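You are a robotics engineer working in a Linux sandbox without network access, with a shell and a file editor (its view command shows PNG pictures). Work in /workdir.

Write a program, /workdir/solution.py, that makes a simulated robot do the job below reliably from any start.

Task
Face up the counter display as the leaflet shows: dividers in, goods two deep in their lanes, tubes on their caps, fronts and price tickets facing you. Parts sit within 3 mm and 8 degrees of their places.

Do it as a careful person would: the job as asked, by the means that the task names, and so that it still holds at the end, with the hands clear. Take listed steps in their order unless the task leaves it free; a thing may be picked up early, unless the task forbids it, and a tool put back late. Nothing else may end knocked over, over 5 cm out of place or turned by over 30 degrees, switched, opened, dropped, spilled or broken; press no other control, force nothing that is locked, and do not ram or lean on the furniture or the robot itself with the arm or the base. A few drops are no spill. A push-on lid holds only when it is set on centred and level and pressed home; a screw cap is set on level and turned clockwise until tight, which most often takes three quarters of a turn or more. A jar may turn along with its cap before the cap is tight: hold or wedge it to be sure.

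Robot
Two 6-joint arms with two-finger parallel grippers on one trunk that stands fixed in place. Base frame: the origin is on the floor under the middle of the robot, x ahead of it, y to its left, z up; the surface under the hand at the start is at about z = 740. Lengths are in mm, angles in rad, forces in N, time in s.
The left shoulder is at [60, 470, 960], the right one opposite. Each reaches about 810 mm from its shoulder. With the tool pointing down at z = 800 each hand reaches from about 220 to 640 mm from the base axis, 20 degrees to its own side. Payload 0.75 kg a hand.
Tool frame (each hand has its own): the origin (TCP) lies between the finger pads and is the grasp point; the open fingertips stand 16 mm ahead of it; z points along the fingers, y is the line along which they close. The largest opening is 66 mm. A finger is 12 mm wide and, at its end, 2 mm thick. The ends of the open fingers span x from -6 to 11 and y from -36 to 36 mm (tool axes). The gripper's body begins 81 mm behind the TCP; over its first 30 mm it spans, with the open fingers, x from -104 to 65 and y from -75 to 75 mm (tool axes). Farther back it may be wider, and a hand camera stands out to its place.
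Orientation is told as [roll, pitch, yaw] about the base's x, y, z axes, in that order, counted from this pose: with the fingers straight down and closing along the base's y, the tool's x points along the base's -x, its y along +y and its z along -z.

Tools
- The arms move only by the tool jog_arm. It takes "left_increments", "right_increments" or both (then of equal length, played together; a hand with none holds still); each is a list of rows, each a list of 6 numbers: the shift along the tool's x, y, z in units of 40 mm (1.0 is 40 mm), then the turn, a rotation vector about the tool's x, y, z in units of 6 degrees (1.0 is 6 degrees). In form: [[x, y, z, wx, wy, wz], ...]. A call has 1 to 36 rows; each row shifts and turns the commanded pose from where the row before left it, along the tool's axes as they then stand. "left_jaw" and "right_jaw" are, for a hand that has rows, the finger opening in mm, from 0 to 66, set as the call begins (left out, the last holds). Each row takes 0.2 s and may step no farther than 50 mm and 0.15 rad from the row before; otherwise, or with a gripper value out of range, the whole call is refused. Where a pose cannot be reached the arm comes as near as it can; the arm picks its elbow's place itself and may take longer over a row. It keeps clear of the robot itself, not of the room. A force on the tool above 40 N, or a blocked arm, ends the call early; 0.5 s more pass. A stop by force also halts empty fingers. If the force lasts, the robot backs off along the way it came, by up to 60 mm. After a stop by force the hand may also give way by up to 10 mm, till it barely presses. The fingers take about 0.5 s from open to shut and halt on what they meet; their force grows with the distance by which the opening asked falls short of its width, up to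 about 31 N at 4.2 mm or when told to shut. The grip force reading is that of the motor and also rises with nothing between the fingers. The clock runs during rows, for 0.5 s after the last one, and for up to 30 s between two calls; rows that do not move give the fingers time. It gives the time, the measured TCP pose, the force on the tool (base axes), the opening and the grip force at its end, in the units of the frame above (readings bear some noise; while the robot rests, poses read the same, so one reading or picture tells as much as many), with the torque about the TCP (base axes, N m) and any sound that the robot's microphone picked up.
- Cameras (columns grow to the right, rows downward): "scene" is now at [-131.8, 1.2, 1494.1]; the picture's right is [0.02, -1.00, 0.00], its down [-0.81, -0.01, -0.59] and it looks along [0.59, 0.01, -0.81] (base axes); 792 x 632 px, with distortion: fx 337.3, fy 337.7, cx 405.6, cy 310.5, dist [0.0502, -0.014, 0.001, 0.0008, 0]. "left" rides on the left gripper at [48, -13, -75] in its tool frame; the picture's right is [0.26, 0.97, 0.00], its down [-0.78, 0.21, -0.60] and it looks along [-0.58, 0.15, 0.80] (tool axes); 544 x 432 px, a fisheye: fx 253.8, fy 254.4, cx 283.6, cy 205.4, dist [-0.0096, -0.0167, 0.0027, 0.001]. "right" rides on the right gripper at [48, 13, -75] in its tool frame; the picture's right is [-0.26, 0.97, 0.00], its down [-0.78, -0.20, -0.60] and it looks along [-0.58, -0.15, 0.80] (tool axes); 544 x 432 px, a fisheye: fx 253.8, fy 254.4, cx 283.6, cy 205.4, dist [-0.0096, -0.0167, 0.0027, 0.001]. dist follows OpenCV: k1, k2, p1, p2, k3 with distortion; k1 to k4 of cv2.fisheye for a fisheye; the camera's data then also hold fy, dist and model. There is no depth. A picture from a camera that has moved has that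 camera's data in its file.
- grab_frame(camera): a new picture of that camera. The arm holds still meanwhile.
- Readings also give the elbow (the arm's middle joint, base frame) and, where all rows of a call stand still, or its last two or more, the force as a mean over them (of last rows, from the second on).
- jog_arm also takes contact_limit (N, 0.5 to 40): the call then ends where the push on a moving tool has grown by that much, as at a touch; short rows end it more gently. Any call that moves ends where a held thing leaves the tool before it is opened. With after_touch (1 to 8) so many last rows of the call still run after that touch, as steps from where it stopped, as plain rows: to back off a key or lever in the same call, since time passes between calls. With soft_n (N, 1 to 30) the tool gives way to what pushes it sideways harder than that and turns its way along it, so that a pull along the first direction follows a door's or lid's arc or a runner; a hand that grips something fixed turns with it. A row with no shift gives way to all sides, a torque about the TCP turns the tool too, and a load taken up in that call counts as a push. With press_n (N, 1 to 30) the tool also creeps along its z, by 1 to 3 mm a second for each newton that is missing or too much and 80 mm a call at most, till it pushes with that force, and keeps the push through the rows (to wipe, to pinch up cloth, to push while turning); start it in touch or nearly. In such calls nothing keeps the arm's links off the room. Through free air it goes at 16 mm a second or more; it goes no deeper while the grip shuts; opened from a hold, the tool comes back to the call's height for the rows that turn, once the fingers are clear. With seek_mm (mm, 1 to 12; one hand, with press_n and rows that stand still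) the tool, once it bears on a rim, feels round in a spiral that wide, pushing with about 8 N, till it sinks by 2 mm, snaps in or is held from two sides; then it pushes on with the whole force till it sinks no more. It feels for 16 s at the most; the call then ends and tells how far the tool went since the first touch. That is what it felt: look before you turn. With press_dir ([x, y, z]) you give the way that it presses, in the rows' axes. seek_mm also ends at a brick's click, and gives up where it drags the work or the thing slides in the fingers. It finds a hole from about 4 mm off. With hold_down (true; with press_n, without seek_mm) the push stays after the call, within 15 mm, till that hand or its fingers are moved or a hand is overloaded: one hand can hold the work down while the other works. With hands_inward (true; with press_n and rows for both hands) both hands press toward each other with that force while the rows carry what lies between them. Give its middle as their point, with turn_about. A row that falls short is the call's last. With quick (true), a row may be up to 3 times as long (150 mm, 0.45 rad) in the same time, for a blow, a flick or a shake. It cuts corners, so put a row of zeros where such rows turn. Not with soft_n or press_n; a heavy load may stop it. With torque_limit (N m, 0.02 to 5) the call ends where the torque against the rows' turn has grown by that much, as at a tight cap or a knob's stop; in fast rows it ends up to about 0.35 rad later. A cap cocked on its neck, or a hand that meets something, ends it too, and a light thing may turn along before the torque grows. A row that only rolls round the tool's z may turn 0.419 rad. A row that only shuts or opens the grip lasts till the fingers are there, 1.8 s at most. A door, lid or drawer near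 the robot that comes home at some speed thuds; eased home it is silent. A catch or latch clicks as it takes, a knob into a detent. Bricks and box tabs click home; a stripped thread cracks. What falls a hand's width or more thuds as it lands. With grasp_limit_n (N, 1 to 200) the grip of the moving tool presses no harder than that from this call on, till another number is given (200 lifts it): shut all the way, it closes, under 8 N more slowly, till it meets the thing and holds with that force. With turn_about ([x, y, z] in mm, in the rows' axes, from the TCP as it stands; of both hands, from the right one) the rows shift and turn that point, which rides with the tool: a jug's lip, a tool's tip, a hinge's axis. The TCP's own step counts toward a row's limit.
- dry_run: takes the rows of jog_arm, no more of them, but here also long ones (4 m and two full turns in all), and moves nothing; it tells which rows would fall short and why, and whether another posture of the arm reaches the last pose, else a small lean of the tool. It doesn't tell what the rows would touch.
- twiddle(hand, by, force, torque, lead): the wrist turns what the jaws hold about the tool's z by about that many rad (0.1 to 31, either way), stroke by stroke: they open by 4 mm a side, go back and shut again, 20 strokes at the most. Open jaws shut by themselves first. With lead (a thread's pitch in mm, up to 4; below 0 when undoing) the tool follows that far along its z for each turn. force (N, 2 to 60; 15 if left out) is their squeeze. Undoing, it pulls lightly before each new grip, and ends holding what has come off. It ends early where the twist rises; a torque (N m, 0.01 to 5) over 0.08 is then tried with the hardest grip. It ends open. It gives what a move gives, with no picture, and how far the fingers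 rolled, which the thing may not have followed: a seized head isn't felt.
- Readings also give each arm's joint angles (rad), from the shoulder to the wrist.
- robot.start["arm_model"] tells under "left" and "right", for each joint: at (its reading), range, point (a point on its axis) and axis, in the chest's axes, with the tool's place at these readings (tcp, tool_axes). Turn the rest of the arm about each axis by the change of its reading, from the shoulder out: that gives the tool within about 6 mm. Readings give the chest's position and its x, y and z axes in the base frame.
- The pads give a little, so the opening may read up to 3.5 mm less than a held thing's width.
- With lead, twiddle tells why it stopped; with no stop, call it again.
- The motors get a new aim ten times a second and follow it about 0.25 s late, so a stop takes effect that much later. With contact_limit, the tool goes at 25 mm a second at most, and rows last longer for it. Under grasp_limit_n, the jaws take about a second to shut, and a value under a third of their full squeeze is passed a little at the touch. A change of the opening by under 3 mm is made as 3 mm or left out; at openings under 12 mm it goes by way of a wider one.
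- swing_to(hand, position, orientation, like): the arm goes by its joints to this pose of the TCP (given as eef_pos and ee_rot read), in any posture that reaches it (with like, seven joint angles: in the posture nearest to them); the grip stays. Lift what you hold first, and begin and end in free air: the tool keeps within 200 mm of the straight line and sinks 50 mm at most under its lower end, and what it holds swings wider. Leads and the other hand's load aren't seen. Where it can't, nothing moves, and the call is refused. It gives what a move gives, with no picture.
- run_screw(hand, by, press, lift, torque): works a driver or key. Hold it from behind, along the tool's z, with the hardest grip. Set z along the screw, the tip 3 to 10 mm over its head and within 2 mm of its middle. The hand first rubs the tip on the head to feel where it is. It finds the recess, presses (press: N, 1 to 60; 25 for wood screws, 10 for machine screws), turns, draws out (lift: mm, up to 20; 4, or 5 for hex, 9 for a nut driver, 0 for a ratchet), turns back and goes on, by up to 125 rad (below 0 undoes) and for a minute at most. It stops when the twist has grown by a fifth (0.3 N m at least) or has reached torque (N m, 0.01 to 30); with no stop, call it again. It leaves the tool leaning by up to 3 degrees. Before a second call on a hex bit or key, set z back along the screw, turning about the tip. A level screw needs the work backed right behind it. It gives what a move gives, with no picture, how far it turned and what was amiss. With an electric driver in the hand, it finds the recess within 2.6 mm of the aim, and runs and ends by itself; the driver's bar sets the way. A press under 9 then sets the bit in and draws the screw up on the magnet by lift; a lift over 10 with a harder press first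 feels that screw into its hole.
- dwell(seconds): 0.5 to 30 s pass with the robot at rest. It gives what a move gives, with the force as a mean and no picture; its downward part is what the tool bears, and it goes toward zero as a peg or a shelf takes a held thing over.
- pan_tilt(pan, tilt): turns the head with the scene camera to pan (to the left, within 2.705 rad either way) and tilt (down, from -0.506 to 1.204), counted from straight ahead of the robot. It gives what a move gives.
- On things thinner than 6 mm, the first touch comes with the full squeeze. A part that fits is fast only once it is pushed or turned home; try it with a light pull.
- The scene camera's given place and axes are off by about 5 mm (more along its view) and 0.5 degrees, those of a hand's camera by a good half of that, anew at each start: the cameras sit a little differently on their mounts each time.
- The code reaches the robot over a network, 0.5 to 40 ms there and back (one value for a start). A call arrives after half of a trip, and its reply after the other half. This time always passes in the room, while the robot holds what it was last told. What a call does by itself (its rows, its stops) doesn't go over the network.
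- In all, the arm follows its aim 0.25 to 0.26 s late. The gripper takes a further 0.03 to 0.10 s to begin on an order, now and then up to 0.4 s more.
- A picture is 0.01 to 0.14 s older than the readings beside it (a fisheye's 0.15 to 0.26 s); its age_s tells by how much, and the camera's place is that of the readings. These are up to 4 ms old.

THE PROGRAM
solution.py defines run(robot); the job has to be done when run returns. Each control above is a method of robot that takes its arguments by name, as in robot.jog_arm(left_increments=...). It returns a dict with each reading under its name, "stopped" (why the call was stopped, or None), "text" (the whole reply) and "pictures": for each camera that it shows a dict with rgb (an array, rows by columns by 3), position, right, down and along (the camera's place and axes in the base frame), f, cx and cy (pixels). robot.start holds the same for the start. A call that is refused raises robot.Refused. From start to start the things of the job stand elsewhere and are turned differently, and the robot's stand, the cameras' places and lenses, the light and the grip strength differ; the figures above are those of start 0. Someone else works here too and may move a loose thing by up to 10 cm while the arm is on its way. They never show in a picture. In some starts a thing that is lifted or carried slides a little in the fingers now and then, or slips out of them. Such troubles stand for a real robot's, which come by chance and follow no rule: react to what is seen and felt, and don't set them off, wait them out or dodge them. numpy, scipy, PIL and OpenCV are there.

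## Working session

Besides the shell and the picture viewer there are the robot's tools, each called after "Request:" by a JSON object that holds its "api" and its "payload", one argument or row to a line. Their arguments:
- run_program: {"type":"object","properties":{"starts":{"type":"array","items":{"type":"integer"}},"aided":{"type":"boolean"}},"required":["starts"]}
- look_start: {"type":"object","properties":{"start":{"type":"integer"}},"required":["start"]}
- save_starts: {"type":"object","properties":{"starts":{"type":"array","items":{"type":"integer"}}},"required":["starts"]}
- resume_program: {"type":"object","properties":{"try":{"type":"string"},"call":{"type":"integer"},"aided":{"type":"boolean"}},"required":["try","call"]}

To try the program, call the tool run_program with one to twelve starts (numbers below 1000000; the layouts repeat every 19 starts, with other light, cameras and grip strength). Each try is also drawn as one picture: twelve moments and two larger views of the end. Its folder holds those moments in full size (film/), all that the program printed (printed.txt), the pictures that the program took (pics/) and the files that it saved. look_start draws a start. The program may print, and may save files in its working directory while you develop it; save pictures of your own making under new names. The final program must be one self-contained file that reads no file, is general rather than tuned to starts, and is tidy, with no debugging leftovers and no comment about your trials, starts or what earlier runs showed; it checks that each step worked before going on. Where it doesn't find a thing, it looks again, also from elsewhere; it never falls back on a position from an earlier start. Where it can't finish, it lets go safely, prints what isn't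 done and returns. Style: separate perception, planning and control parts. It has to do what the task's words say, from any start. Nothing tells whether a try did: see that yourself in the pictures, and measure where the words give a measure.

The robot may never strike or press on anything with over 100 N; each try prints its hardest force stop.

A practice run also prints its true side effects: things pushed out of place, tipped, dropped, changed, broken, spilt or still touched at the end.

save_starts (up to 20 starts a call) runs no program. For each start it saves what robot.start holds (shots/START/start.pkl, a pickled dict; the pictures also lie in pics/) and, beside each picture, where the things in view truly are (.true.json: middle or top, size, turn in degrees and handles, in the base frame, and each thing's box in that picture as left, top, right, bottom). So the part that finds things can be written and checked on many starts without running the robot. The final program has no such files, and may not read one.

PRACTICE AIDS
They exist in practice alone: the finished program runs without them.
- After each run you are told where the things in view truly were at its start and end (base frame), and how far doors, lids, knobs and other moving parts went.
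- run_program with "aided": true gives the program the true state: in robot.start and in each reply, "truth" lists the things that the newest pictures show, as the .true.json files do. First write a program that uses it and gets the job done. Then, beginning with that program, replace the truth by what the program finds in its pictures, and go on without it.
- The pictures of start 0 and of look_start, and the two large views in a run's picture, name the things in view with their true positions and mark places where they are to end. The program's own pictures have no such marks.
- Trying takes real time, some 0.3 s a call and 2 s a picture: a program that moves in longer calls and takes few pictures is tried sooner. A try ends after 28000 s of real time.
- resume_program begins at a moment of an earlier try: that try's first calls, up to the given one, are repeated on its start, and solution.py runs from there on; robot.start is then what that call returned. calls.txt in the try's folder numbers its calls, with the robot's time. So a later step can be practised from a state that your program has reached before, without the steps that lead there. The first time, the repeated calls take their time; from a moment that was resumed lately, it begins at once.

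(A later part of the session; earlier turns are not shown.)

View /workdir/v/a.png

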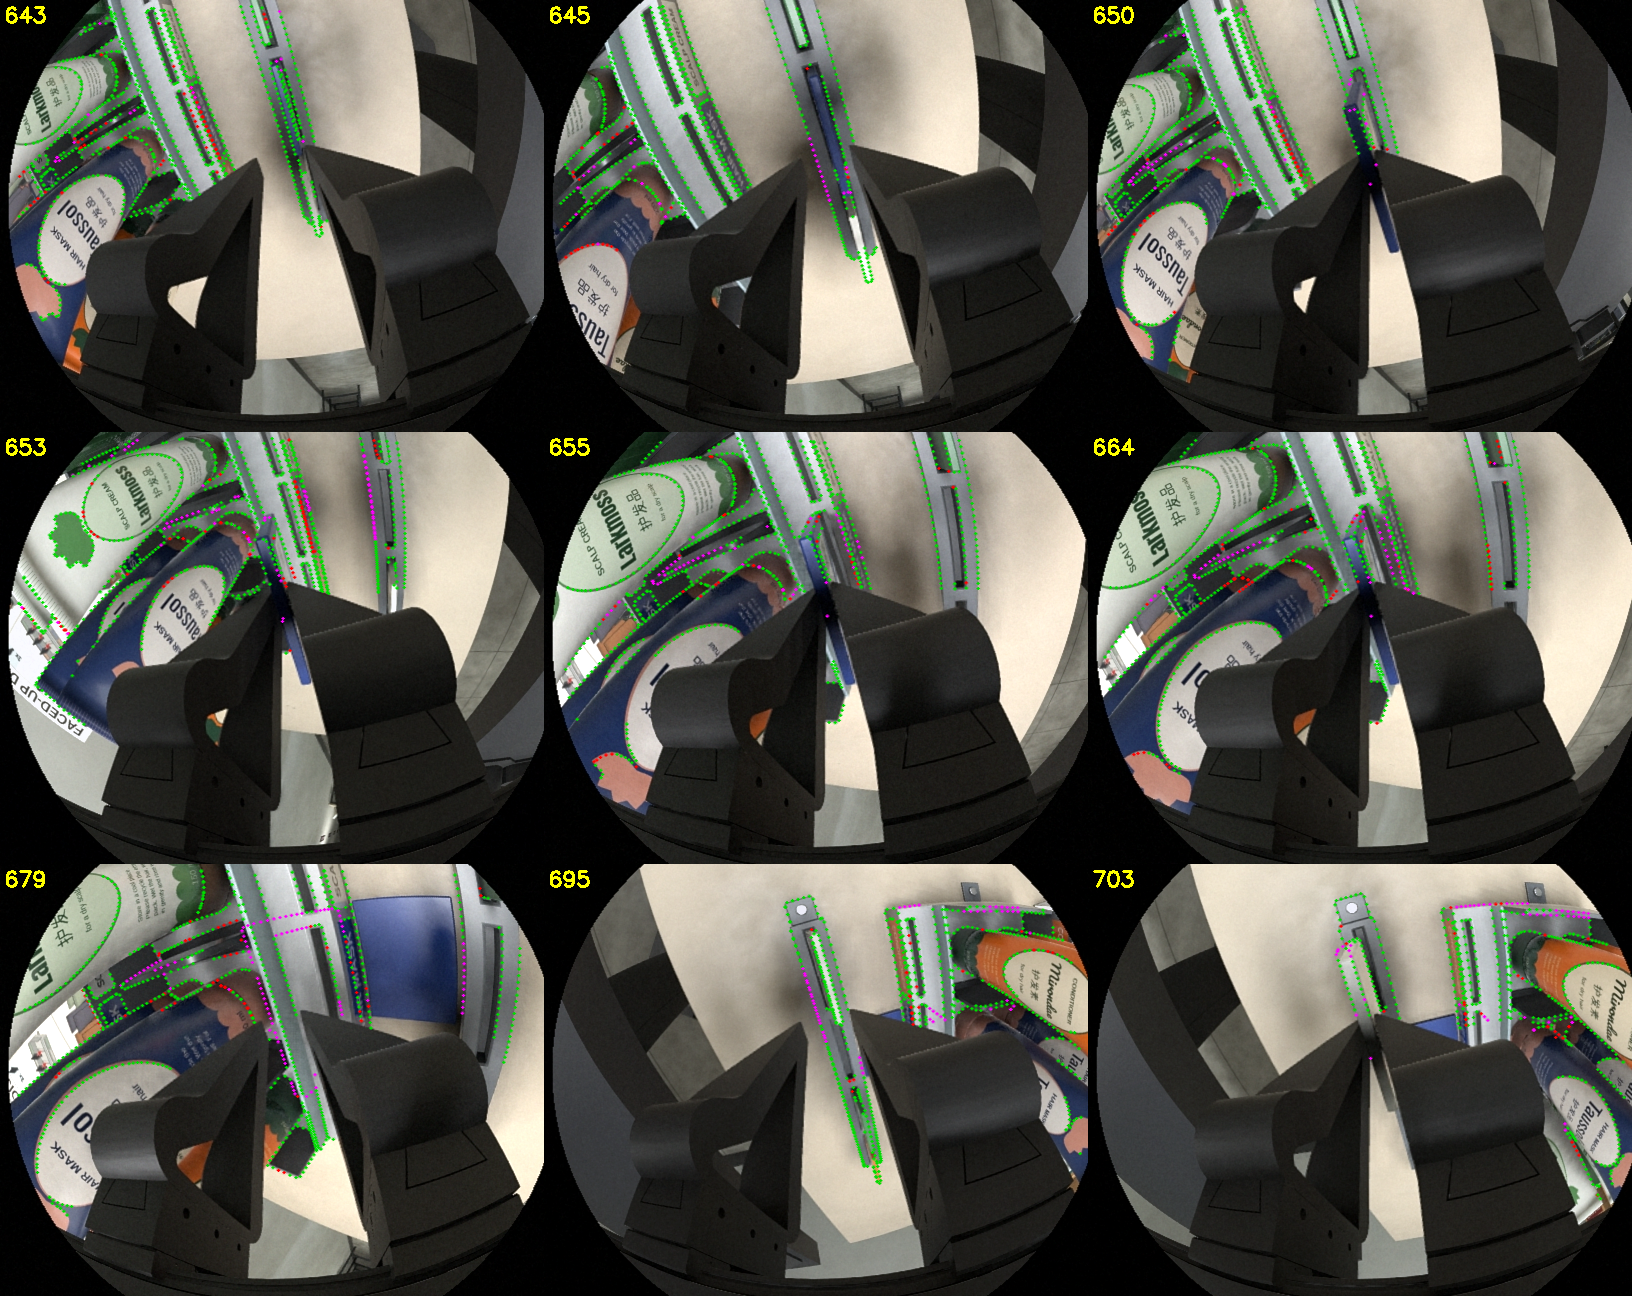

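```bash
cd /workdir && cat src/d_finder.py src/f_plans.py
```

```text
# ======================================================================
# Perception: finding things
# ======================================================================

CLEAR_LEAD = 3000.0
CLOSE_RANGE = 480.0
BARE_TABLE = Body(Shape([block((200, 1000), (-1000, 1000), (700, TABLE_Z), TABLE_COLOUR)]), pose())


def spot_grid(xs, ys, step):
    return corners(np.arange(xs[0], xs[1] + 1, step), np.arange(ys[0], ys[1] + 1, step), (0,))


def trial_yaws(kind):
    return YAWS[YAWS < kind.period - 0.01]


def is_sure(thing):
    """Whether a thing has been seen from close by, and no other way round fits the pictures nearly as well."""
    if thing.missing or not thing.confirmed or thing.votes is None:
        return thing.confirmed and not thing.missing
    yaws = trial_yaws(thing.kind)
    rivals = np.abs(wrap(yaws - yaws[np.argmax(thing.votes)], thing.kind.period)) > 0.7
    return thing.votes.max() - thing.votes[rivals].max() > CLEAR_LEAD


class Finder:
    """Finds the display and the things in pictures, and notices when a thing is no longer where it was."""

    def __init__(self, scene):
        self.scene = scene

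    def find_display(self, sense, view):
        """Look for the display, and the leaflet behind it, in a picture of the whole table."""
        scene = self.scene
        balance(view, [Body(TABLE, standing(380, 0, TABLE_Z))])
        spots = spot_grid((260, 520), (-460, 460), 20) + TABLE_Z * UP
        found = Search(view).against([BARE_TABLE]).locate(DISPLAY, spots, np.linspace(-0.3, 0.3, 7), 20)
        scene.settle(scene.display, found.pose, 15)
        if found.quality < 2 or scene.observe(sense, view).get(scene.display, 0) < 0.6:
            return False
        spots = transform(scene.display.pose, spot_grid((340, 560), (-260, 260), 20))
        found = Search(view).against(scene.present()).locate(LEAFLET, spots, np.linspace(-0.45, 0.45, 15), 20)
        leaflet = Body(LEAFLET, found.pose)

        def place(x):
            leaflet.local = nudged(found.pose, x)
        align([(view, [leaflet], scene.present() + [leaflet])], place, np.diag((12 * RESTING * [1, 1, 1, 1, 1, 0.3]) ** 2))
        leaflet.hand_over(scene.display)
        scene.backdrop.append(leaflet)
        return True

    def look(self, sense, view, others=(), thorough=False, suspects=()):
        """Learn from a picture. Loose things that fit it badly are checked on; if thorough, all that are not sure.

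        The suspects may have shifted more than usual.
        """
        scene = self.scene
        seen = scene.observe(sense, view, others)
        doubtful = [thing for thing in scene.things if thing in suspects and thing in seen
                    or thing.is_loose and seen.get(thing, 1) < WELL_SEEN or thorough and not is_sure(thing)]
        if doubtful:
            search, before = Search(view), [(thing.local, thing.missing) for thing in doubtful]
            for thing in sorted(doubtful, key=lambda thing: thing.missing):
                around = scene.present(but=[thing]) + [sense.body, *others]
                support = self.refit(view, thing, around) if thing in suspects and thing in seen else seen.get(thing)
                if thing.is_loose and (thorough or support < WELL_SEEN):
                    self.check(search.against(around), thing, support)
                elif thing in suspects and thing.place is thing.carrier is None and support is not None and support < BARELY_SEEN:
                    thing.missing, thing.looks = True, 0
                if thing.missing:
                    self.seek(search.against(around), thing)
            if any(thing.local is not local or thing.missing != missing for thing, (local, missing) in zip(doubtful, before)):
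                seen = scene.observe(sense, view, others)
        for thing in scene.things:
            if view.fisheye and seen.get(thing, 0) >= WELL_SEEN and np.linalg.norm(thing.centre - view.pose[:3, 3]) < CLOSE_RANGE:
                thing.confirmed = True
        return seen

    def refit(self, view, thing, around):
        """Fit a thing anew, up to a centimetre off; it is believed there if that is clearly better. Gives its support."""
        origin, modes, bodies = thing.local, freedom(thing), around + [thing]
        starts, fits = (origin, nudged(origin, best_step(view, expected_edges(view, thing, bodies), 12 * modes))), []
        for start in starts:
            def place(x):
                thing.local = nudged(start, x)
            fits.append((align([(view, [thing], bodies)], place, 4 * modes @ modes.T).support[thing], thing.local))
        (usual, _), (support, found) = fits
        thing.local = origin
        if support < max(usual + (0.1 if thing.carrier else 0.03), WELL_SEEN - 0.05):
            return usual
        self.scene.settle(thing, found, 2)
        return support

    def check(self, search, thing, support):
        """Weigh which way a loose thing is turned and whether it was moved. support: how well its edges fit, if any show."""
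        gain, shown, whole = search.score(thing.shape, thing.pose, 2500)
        if shown < 0.45 * whole or search.view.fisheye and np.linalg.norm(thing.centre - search.view.pose[:3, 3]) > 1.3 * CLOSE_RANGE:
            return
        span = 24 if support is None or support < WELL_SEEN else 4
        found = search.locate(thing.shape, thing.pose[:3, 3] + spot_grid((-span, span), (-span, span), 8), trial_yaws(thing.kind), 8)
        moved = np.linalg.norm(difference(found.pose, thing.pose) * [1, 1, 1, 0, 0, 25]) > 10
        if span > 4 and (moved or not thing.confirmed) and found.gains.max() > max(gain + CLEAR_LEAD, 0.5 * shown):
            thing.votes, thing.confirmed = found.gains, False
            self.scene.settle(thing, found.pose, 5)
        elif gain < 0.5 * shown and (not thing.confirmed if support is None else support < BARELY_SEEN):
            thing.missing, thing.looks = True, 0
        elif thing.votes is not None:
            thing.votes = thing.votes + found.gains
            best = found.poses[np.argmax(thing.votes)]
            if abs(wrap(yaw_of(best) - yaw_of(thing.pose), thing.kind.period)) > 0.4:
                self.scene.settle(thing, best, 5)

    def seek(self, search, thing):
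        """Look for a missing thing: a ticket in the rack, anything else all over the table."""
        scene, shape = self.scene, thing.shape
        if thing.kind in TICKETS:
            poses = scene.display.pose @ standing(0, np.array(RACK_Y), RACK_Z)
            gains, shown, whole = search.score(shape, poses, 2500)
            best = np.argmax(gains)
            found = Sighting(poses, gains, gains[best] / max(shown[best], 1), shown[best] / whole[best])
        else:
            spots = spot_grid((TABLE_X[0] + 12, 420), (TABLE_Y[0] + 12, TABLE_Y[1] - 12), 10)
            spots = transform(scene.display.pose, spots[DISPLAY.hull.distance(spots + 10 * UP) > 3])
            at, shown = search.lookup(spots[:, None] + np.c_[[0.3, 1.0, 1.4, 1.7]] * shape.centre)
            spots = spots[(search.surprise[at] * shown).max(1) > 3]
            found = search.locate(shape, spots, trial_yaws(thing.kind), 10) if len(spots) else None
        if found is not None and found.quality > 1.5 and found.share > 0.35:
            thing.missing, thing.confirmed, thing.place, thing.looks = False, False, None, 0
            thing.votes = None if thing.kind in TICKETS else found.gains
            scene.settle(thing, found.pose, 1.5 if thing.kind in TICKETS else 5)


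# ======================================================================
# Planning: which hand takes what, how, and by way of which spots
# ======================================================================

MODELS = tuple(Kinematics(hand) for hand in SIDES)
MARGIN = np.array([0.1, 0.05, 0.17, 0.1, 0.1, 0.1])
STANDOFF, HOP_COST, ORDER_WEIGHT = 90.0, 5.0, 2.5
LIFTS = (30.0, 56.0, 112.0)
TWISTS = np.array([-50, -35, -18, 18, 35, 50]) * DEG
SURE_TWIST = 20 * DEG
TICKET_LEANS = np.array([12, 15, 18, 21, 24]) * DEG
TICKET_BITE = 3.5
GRIP, OUTSIDE, ABOVE, GATE = 0, 4, 6, 8
ANY_THING = Shape([block(TABLE_X, TABLE_Y, (0, 205))])


def stations(tools, lift):
    """Tool poses on the empty hand's way from a grasp (up to OUTSIDE) and on the loaded hand's (up to GATE)."""
    back = np.array([0, 12, 28, 55, STANDOFF, 0, 0, 25, 50])[:, None]
    up = np.array([0, 0, 0, 0, 0, 0.5, 1, 1, 1])[:, None] * lift
    return shifted(tools[..., None, :, :], up * UP - back * tools[..., None, :3, 2])


def reach(tools, caution=1.0):
    """Postures for rows of tool poses, by arm and wrist bend, and the strain of each row."""
    q = np.swapaxes(np.stack([model.solve(tools) for model in MODELS]), -2, -3)
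    room = np.minimum(q - JOINT_LOW, JOINT_HIGH - q).min(-2) / MARGIN
    room[..., 4] = np.minimum(room[..., 4], np.abs(q[..., 4]).min(-1) / 0.25)
    easy = (room.min(-1) > caution) & (np.ptp(q, axis=-2).max(-1) < 1.5 - 0.3 * caution)
    return q, np.where(easy, np.sum(np.maximum(room, 1) ** -2.0, -1), np.inf)


@dataclass
class Visit:
    """A hand's visit to a pose of a thing: the postures at its stations, and how the thing is lifted and twisted."""
    arm: Kinematics
    pose: np.ndarray
    lift: float
    twist: float
    postures: np.ndarray


class Access:
    """The cheapest known visits to take or leave a thing somewhere, by arm, grasp and wrist bend.

    Visits that are much like a shunned one cost more.
    """

    def __init__(self, kind, shunned=()):
        self.kind, self.shunned = kind, shunned
        self.costs = np.full((2, len(kind.grasps), 2), np.inf)
        self.visits = np.empty(self.costs.shape, object)

    @property
    def least(self):
        return self.costs.min()

    @property
    def best(self):
        return self.visits.flat[np.argmin(self.costs)]

    def add(self, at, lift, bodies, twist=0.0, extra=0.0, caution=1.0):
        """Try all grasps on the thing at a pose, and keep the visits that are cheaper than those known."""
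        kind, at_turned = self.kind, at @ standing(0, 0, 0, twist)
        if kind.cloud.clearance(at[None], [body for body in bodies if isinstance(body, Thing)], 5)[0] < -6:
            return self
        tried = np.flatnonzero([grasp.steers or not twist for grasp in kind.grasps])
        q, costs = reach(stations(at_turned @ kind.tools[tried], lift), caution)
        costs += extra + np.array([kind.grasps[i].cost / 2 for i in tried])[:, None]
        for visit in self.shunned:
            arm = MODELS.index(visit.arm)
            apart = np.linalg.norm((q[arm, :, :, GRIP] - visit.postures[GRIP]) * JOINT_WEIGHT, axis=-1)
            costs[arm] += 4 * np.exp(-np.nan_to_num(apart / 0.25) ** 2)
        gaps = np.array([WIDE_OPEN if twist else kind.grasps[i].gap for i in tried])
        loose = [b for b in bodies if isinstance(b, Thing) and b.is_loose]
        fixed = [b for b in bodies if b not in loose]
        needed = min(1.5, kind.cloud.clearance(shifted(at, 3 * UP)[None], bodies, 5)[0] - 0.7) - 2 * (1 - caution)
        for arm, gap in itertools.product(range(2), set(gaps)):
            row, bend = np.nonzero((costs[arm] < self.costs[arm, tried]) & (gaps == gap)[:, None])
            if not len(row):
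                continue
            ways, grasp = q[arm, row, bend], tried[row]
            room = np.minimum(*[Mover(MODELS[arm], group, gap).clearance(ways.reshape(-1, 6), 25 + more) - more
                                for group, more in ((fixed, 0), (loose, 4 * caution))]).reshape(len(ways), -1).min(1)
            carried = MODELS[arm].tool(ways[:, OUTSIDE + 1:]) @ inverse(kind.tools[grasp, None])
            free = kind.cloud.clearance(carried.reshape(-1, 4, 4), bodies, 5).reshape(len(ways), -1).min(1) > needed
            total = costs[arm, row, bend] + np.where(free & (room > 3.5 * caution), (9.5 / np.maximum(room, 1)) ** 3, np.inf)
            for k in np.flatnonzero(total < self.costs[arm, grasp, bend]):
                index = arm, grasp[k], bend[k]
                self.costs[index], self.visits[index] = total[k], Visit(MODELS[arm], at, lift, twist, ways[k])
        return self


@dataclass
class Hop:
    """One carry of a thing: into its place, or else to a spot on the table, with a visit to the place ahead."""
    thing: Thing
    place: Place
    grasp: Grasp
    source: Visit
    target: Visit
    cost: float
    ahead: Visit = None


class Planner:
    def __init__(self, scene, rng):
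        self.scene, self.rng = scene, rng
        self.spot_tables, self.entry_costs, self.shunned = {}, {}, []

    def exit(self, thing, bodies):
        """The ways to take a thing from where it is."""
        access, local = Access(thing.kind, self.shunned), transform(inverse(self.scene.display.pose), thing.pose[:3, 3])
        steers = any(grasp.steers for grasp in thing.kind.grasps) and tilt_of(thing.pose) < 0.1
        for lift in LIFTS if DISPLAY.hull.distance(local) < 110 else LIFTS[:1]:
            access.add(thing.pose, lift, bodies, extra=(lift - LIFTS[0]) / 200)
            for twist in TWISTS if steers and access.least > 0.9 else ():
                access.add(thing.pose, lift, bodies, twist, 1 + (twist / 0.6) ** 2 + (lift - LIFTS[0]) / 200)
        return access

    def entry(self, place, bodies, kind=None, caution=1.0):
        """The ways to put a thing into its place. A ticket has to go in leaning, for the goods stand close behind."""
        access, at = Access(kind or place.kind, self.shunned), self.scene.where(place)
        if place.kind in TICKETS:
            for lean in TICKET_LEANS:
                leaning = at @ pose(turn_y(-lean), (place.depth - TICKET_BITE) * UP)
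                access.add(leaning, place.lift, bodies, extra=(lean / 0.2) ** 2, caution=caution)
        else:
            for yaw in np.arange(0, 2 * np.pi - 0.1, place.kind.period):
                access.add(at @ standing(0, 0, 0, yaw), place.lift, bodies, caution=caution)
        return access

    def spots(self, kind):
        """Upright poses all over the table, and the strain of each by arm and grasp."""
        if kind not in self.spot_tables:
            x, y, yaw = self.rng.uniform((TABLE_X[0] + 25, -560, -np.pi), (300, 560, np.pi), (5000, 3)).T
            x[::3] = self.rng.uniform(TABLE_X[0] + 25, -30, len(x[::3]))
            poses = self.scene.table.pose @ standing(x, y, 0, yaw)
            poses = poses[(np.abs(poses[:, 1, 3]) < 480) & (self.room_at(kind, poses, [self.scene.display]) > 12)][:1800]
            tools = [stations(part[:, None] @ kind.tools, LIFTS[0])[:, :, [GRIP, OUTSIDE]] for part in np.array_split(poses, 20)]
            strain = np.concatenate([reach(part)[1].min(-1) for part in tools], 1)
            self.spot_tables[kind] = poses, np.moveaxis(strain, 0, 1) + [grasp.cost / 2 for grasp in kind.grasps]
        return self.spot_tables[kind]

    def room_at(self, kind, poses, bodies):
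        """How far a thing standing at each pose would be from other bodies and from the table's edge."""
        inside = transform(inverse(self.scene.table.pose) @ poses, kind.shape.hull.points)
        edge = np.minimum(inside[..., 0] - TABLE_X[0], TABLE_Y[1] - np.abs(inside[..., 1])).min(1)
        return np.minimum(edge, kind.cloud.clearance(poses, [b for b in bodies if b is not self.scene.table], 70))

    def hop(self, thing, place, source, target, onward=0.0):
        """The best single carry between two accesses that does not tip the thing far on its way."""
        costs, hops = source.costs[..., None] + target.costs[:, :, None], []
        for arm, index, first, second in np.argwhere(np.isfinite(costs) & (costs < costs.min() + 6)):
            grasp, visits = source.kind.grasps[index], (source.visits[arm, index, first], target.visits[arm, index, second])
            way = np.linspace(*(visit.postures[GATE] for visit in visits), 9)
            tilts = tilt_of(MODELS[arm].tool(way) @ inverse(grasp.pose))
            swing = (tilts.max() - tilts[[0, -1]].max()) / (0.3 if grasp.steers else 0.55)
            cost = costs[arm, index, first, second] + 0.25 * np.linalg.norm((way[-1] - way[0]) * JOINT_WEIGHT) + swing ** 2
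            if swing < 2 and not (place and abs(visits[0].twist) > SURE_TWIST):
                hops.append(Hop(thing, place, grasp, *visits, cost + onward))
        return min(hops, key=lambda hop: hop.cost, default=None)

    def relay(self, thing, source, finish, bodies, allowed=None):
        """The first hop of the cheapest chain of spots. finish: the last hop's cost by arm and grasp.

        With allowed, a test of spots, the thing is only to be set aside on one that passes it.
        """
        poses, strain = self.spots(source.kind)
        room = self.room_at(thing.kind, poses, bodies)
        crowding = np.where((room > 14) & (allowed is None or allowed(poses)), (25 / np.maximum(room, 1)) ** 2, np.inf)
        poses, strain, crowding = (values[np.isfinite(crowding)] for values in (poses, strain, crowding))
        walk = np.linalg.norm(poses[:, :3, 3] - thing.pose[:3, 3], axis=1) / 400
        start, checked = source.costs.min(-1), {}
        for _ in range(80 if len(poses) else 0):
            last = (strain + finish).min((1, 2)) + crowding
            middle = strain + last[:, None, None] + HOP_COST
            before = (strain + middle.min(0)).min((1, 2)) + crowding
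            onward = np.minimum(last, before)
            if allowed is not None:
                onward = crowding + 0.5 * np.minimum(onward, 20)
            total = (strain + start).min((1, 2)) + onward + walk
            chain = [np.argmin(total)]
            if np.isinf(total[chain[0]]):
                return None
            if allowed is None and before[chain[0]] < last[chain[0]]:
                chain.append(np.argmin((middle + strain[chain[0]]).min((1, 2))))
            unchecked = [spot for spot in chain if spot not in checked]
            if unchecked:
                checked[unchecked[0]] = Access(source.kind, self.shunned).add(poses[unchecked[0]], LIFTS[0], bodies)
                strain[unchecked[0]] = np.maximum(checked[unchecked[0]].costs.min(-1) - 0.3, 0)
                continue
            hop = self.hop(thing, None, source, checked[chain[0]], onward[chain[0]] + HOP_COST)
            if hop is not None:
                return hop
            crowding[chain[0]] = np.inf
        return None

    def outlook(self, filled, waiting):
        """The least cost of entering all waiting places, in the best order, once others are filled."""
        costs = []
        for place in waiting:
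            beside = frozenset(p for p in filled if np.linalg.norm(p.local[:2, 3] - place.local[:2, 3]) < 125)
            if (place, beside) not in self.entry_costs:
                bodies = [self.scene.display, *self.scene.backdrop] + [Body(p.kind.shape, self.scene.where(p)) for p in beside]
                self.entry_costs[place, beside] = self.entry(place, bodies).costs.min(initial=40)
            costs.append(self.entry_costs[place, beside] + self.outlook(filled | {place}, waiting - {place}))
        return min(costs, default=0.0)

    def first_hops(self, jobs, ignored=()):
        """For pairs of a thing and a place, the first hop of a way that brings it there; cheapest first."""
        filled, waiting = {thing.place for thing in self.scene.things} - {None}, {place for _, place in jobs}
        hops, others = [], []
        for thing, place in jobs:
            bodies = self.scene.bodies(but=(thing, *ignored))
            source, target = self.exit(thing, bodies), self.entry(place, bodies)
            if np.isinf(source.least + target.least):
                continue
            later = ORDER_WEIGHT * self.outlook(filled | {place}, waiting - {place}) + (ORDER_WEIGHT - 1) * target.least
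            hops += filter(None, [self.hop(thing, place, source, target, later)])
            if thing.kind not in TICKETS:
                others.append((source.least + target.least + later, thing, source, target, later, bodies))
        for least, thing, source, target, later, bodies in sorted(others, key=lambda job: job[0]):
            if least + HOP_COST + 2 < min((hop.cost for hop in hops), default=np.inf):
                hop = self.relay(thing, source, target.costs.min(-1) + later, bodies)
                hops += [replace(hop, ahead=target.best)] if hop else []
        return sorted(hops, key=lambda hop: hop.cost)

    def aside(self, thing, keep_off):
        """A hop that sets a thing down in the open, well away from some points."""
        bodies = self.scene.bodies(but=[thing])
        place = next(p for p in PLACES[::-1] if p.kind is thing.kind)

        def allowed(poses):
            x, y, _ = transform(inverse(self.scene.display.pose), poses[:, :3, 3]).T
            apart = np.linalg.norm(poses[:, None, :2, 3] - keep_off[:, :2], axis=-1).min(1)
            return (apart > 150) & ((x < 0) | (np.abs(y) > 300))
        return self.relay(thing, self.exit(thing, bodies), self.entry(place, [self.scene.display]).costs.min(-1), bodies, allowed)

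    def clearing_hop(self, wanted):
        """A hop that sets aside a loose thing which is in the way of a wanted hop, or of the one after it."""
        visits = [visit for visit in (wanted.source, wanted.target, wanted.ahead) if visit]
        room = {thing: min(Mover(visit.arm, [thing]).clearance(visit.postures).min() for visit in visits)
                for thing in self.scene.things if thing.is_loose and thing is not wanted.thing}
        blockers = sorted((thing for thing in room if room[thing] < 13), key=room.get)
        links = [visit.arm.links(visit.postures) for visit in visits]
        swept = np.vstack([np.linspace(wrists, tools[:, :3, 3], 5).reshape(-1, 3) for _, wrists, tools, _ in links])
        hop = next(filter(None, (self.aside(thing, swept) for thing in blockers)), None)
        return hop and replace(hop, cost=wanted.cost + len(blockers) * (HOP_COST + 1))

    def shut_in(self):
        """The loose goods that would be hard to take once the rows are filled."""
        scene = self.scene
        bare = [scene.display, scene.table, *scene.backdrop]
        rows = [Body(place.kind.shape, scene.where(place)) for place in PLACES if place.kind in GOODS]
        near = [thing for thing in scene.things if thing.is_loose and thing.kind in GOODS
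                and np.linalg.norm(transform(inverse(scene.display.pose), thing.pose[:3, 3]) - (200, 0, 0)) < 290]
        return [thing for thing in near if self.exit(thing, bare + rows).least > self.exit(thing, bare).least + 4]

    def next_hop(self, jobs):
        """The best next move toward the jobs; None if nothing can be done."""
        hops = self.first_hops(jobs)
        best = hops[0].cost if hops else np.inf
        if jobs[0][1].step == 2:
            for thing in self.shut_in():
                own = [hop for hop in hops if hop.thing is thing]
                hop = own[0] if own and own[0].cost < best + HOP_COST else self.aside(thing, thing.pose[None, :3, 3])
                if hop is not None:
                    return hop
        filled = {thing.place for thing in self.scene.things} - {None}
        if best > ORDER_WEIGHT * self.outlook(filled, {place for _, place in jobs}) + HOP_COST + 3:
            for wanted in self.first_hops(jobs, [thing for thing in self.scene.things if thing.is_loose])[:3]:
                if wanted.cost + HOP_COST + 1 < min((hop.cost for hop in hops), default=np.inf):
                    hops += filter(None, [self.clearing_hop(wanted)])
        return min(hops, key=lambda hop: hop.cost, default=None)

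    def onward(self, hop, q):
        """How a hop goes on from a posture, with the thing as it really sits in the fingers: as planned, or else to any spot."""
        thing, bodies = hop.thing, self.scene.bodies(but=[hop.thing])
        kind = replace(thing.kind, grasps=[replace(hop.grasp, pose=inverse(thing.local))])
        source, here = Access(kind), (MODELS.index(hop.source.arm), 0, int(q[4] < 0))
        source.costs[here], source.visits[here] = 0, replace(hop.source, postures=np.tile(q, (GATE + 1, 1)))
        target = self.entry(hop.place, bodies, kind, 0.6) if hop.place else Access(kind).add(hop.target.pose, LIFTS[0], bodies, caution=0.6)
        return self.hop(thing, hop.place, source, target) or self.relay(
            thing, source, np.zeros((2, 1)), bodies, lambda poses: np.ones(len(poses), bool))

    def vantage(self, sense, point, near, distance=280.0, azimuth=None):
        """A posture close to another from which the hand's camera sees a point, above all things."""
        count = 3000
        around = self.rng.uniform(-np.pi, np.pi, count) if azimuth is None else self.rng.normal(azimuth, 0.25, count)
        tilt, far = self.rng.uniform(0 if azimuth is None else 0.55, 0.95, count), self.rng.uniform(0.75, 1.7, count) * distance
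        sight = turn_z(around) @ turn_y(np.pi - tilt) @ turn_z(self.rng.uniform(-np.pi, np.pi, count))
        cameras = pose(sight @ turn_x(self.rng.uniform(-0.35, 0.05, count)), point - far[:, None] * sight[..., 2])
        q = sense.model.solve(cameras @ inverse(sense.mount))
        cost = np.linalg.norm((q - near) * JOINT_WEIGHT, axis=-1) + 2 * np.abs(far / distance - 1)[:, None]
        usable = (sense.model.slack(q) > 0.12) & (np.abs(q[..., 4]) > 0.3)
        q = q[usable][np.argsort(cost[usable])]
        mover = Mover(sense.model, self.scene.backdrop + [Body(ANY_THING, self.scene.table.pose)])
        for part in np.array_split(q, 1 + len(q) // 100):
            free = part[mover.clearance(part, 25) >= 25] if len(part) else part
            if len(free):
                return free[0]
        return None
```

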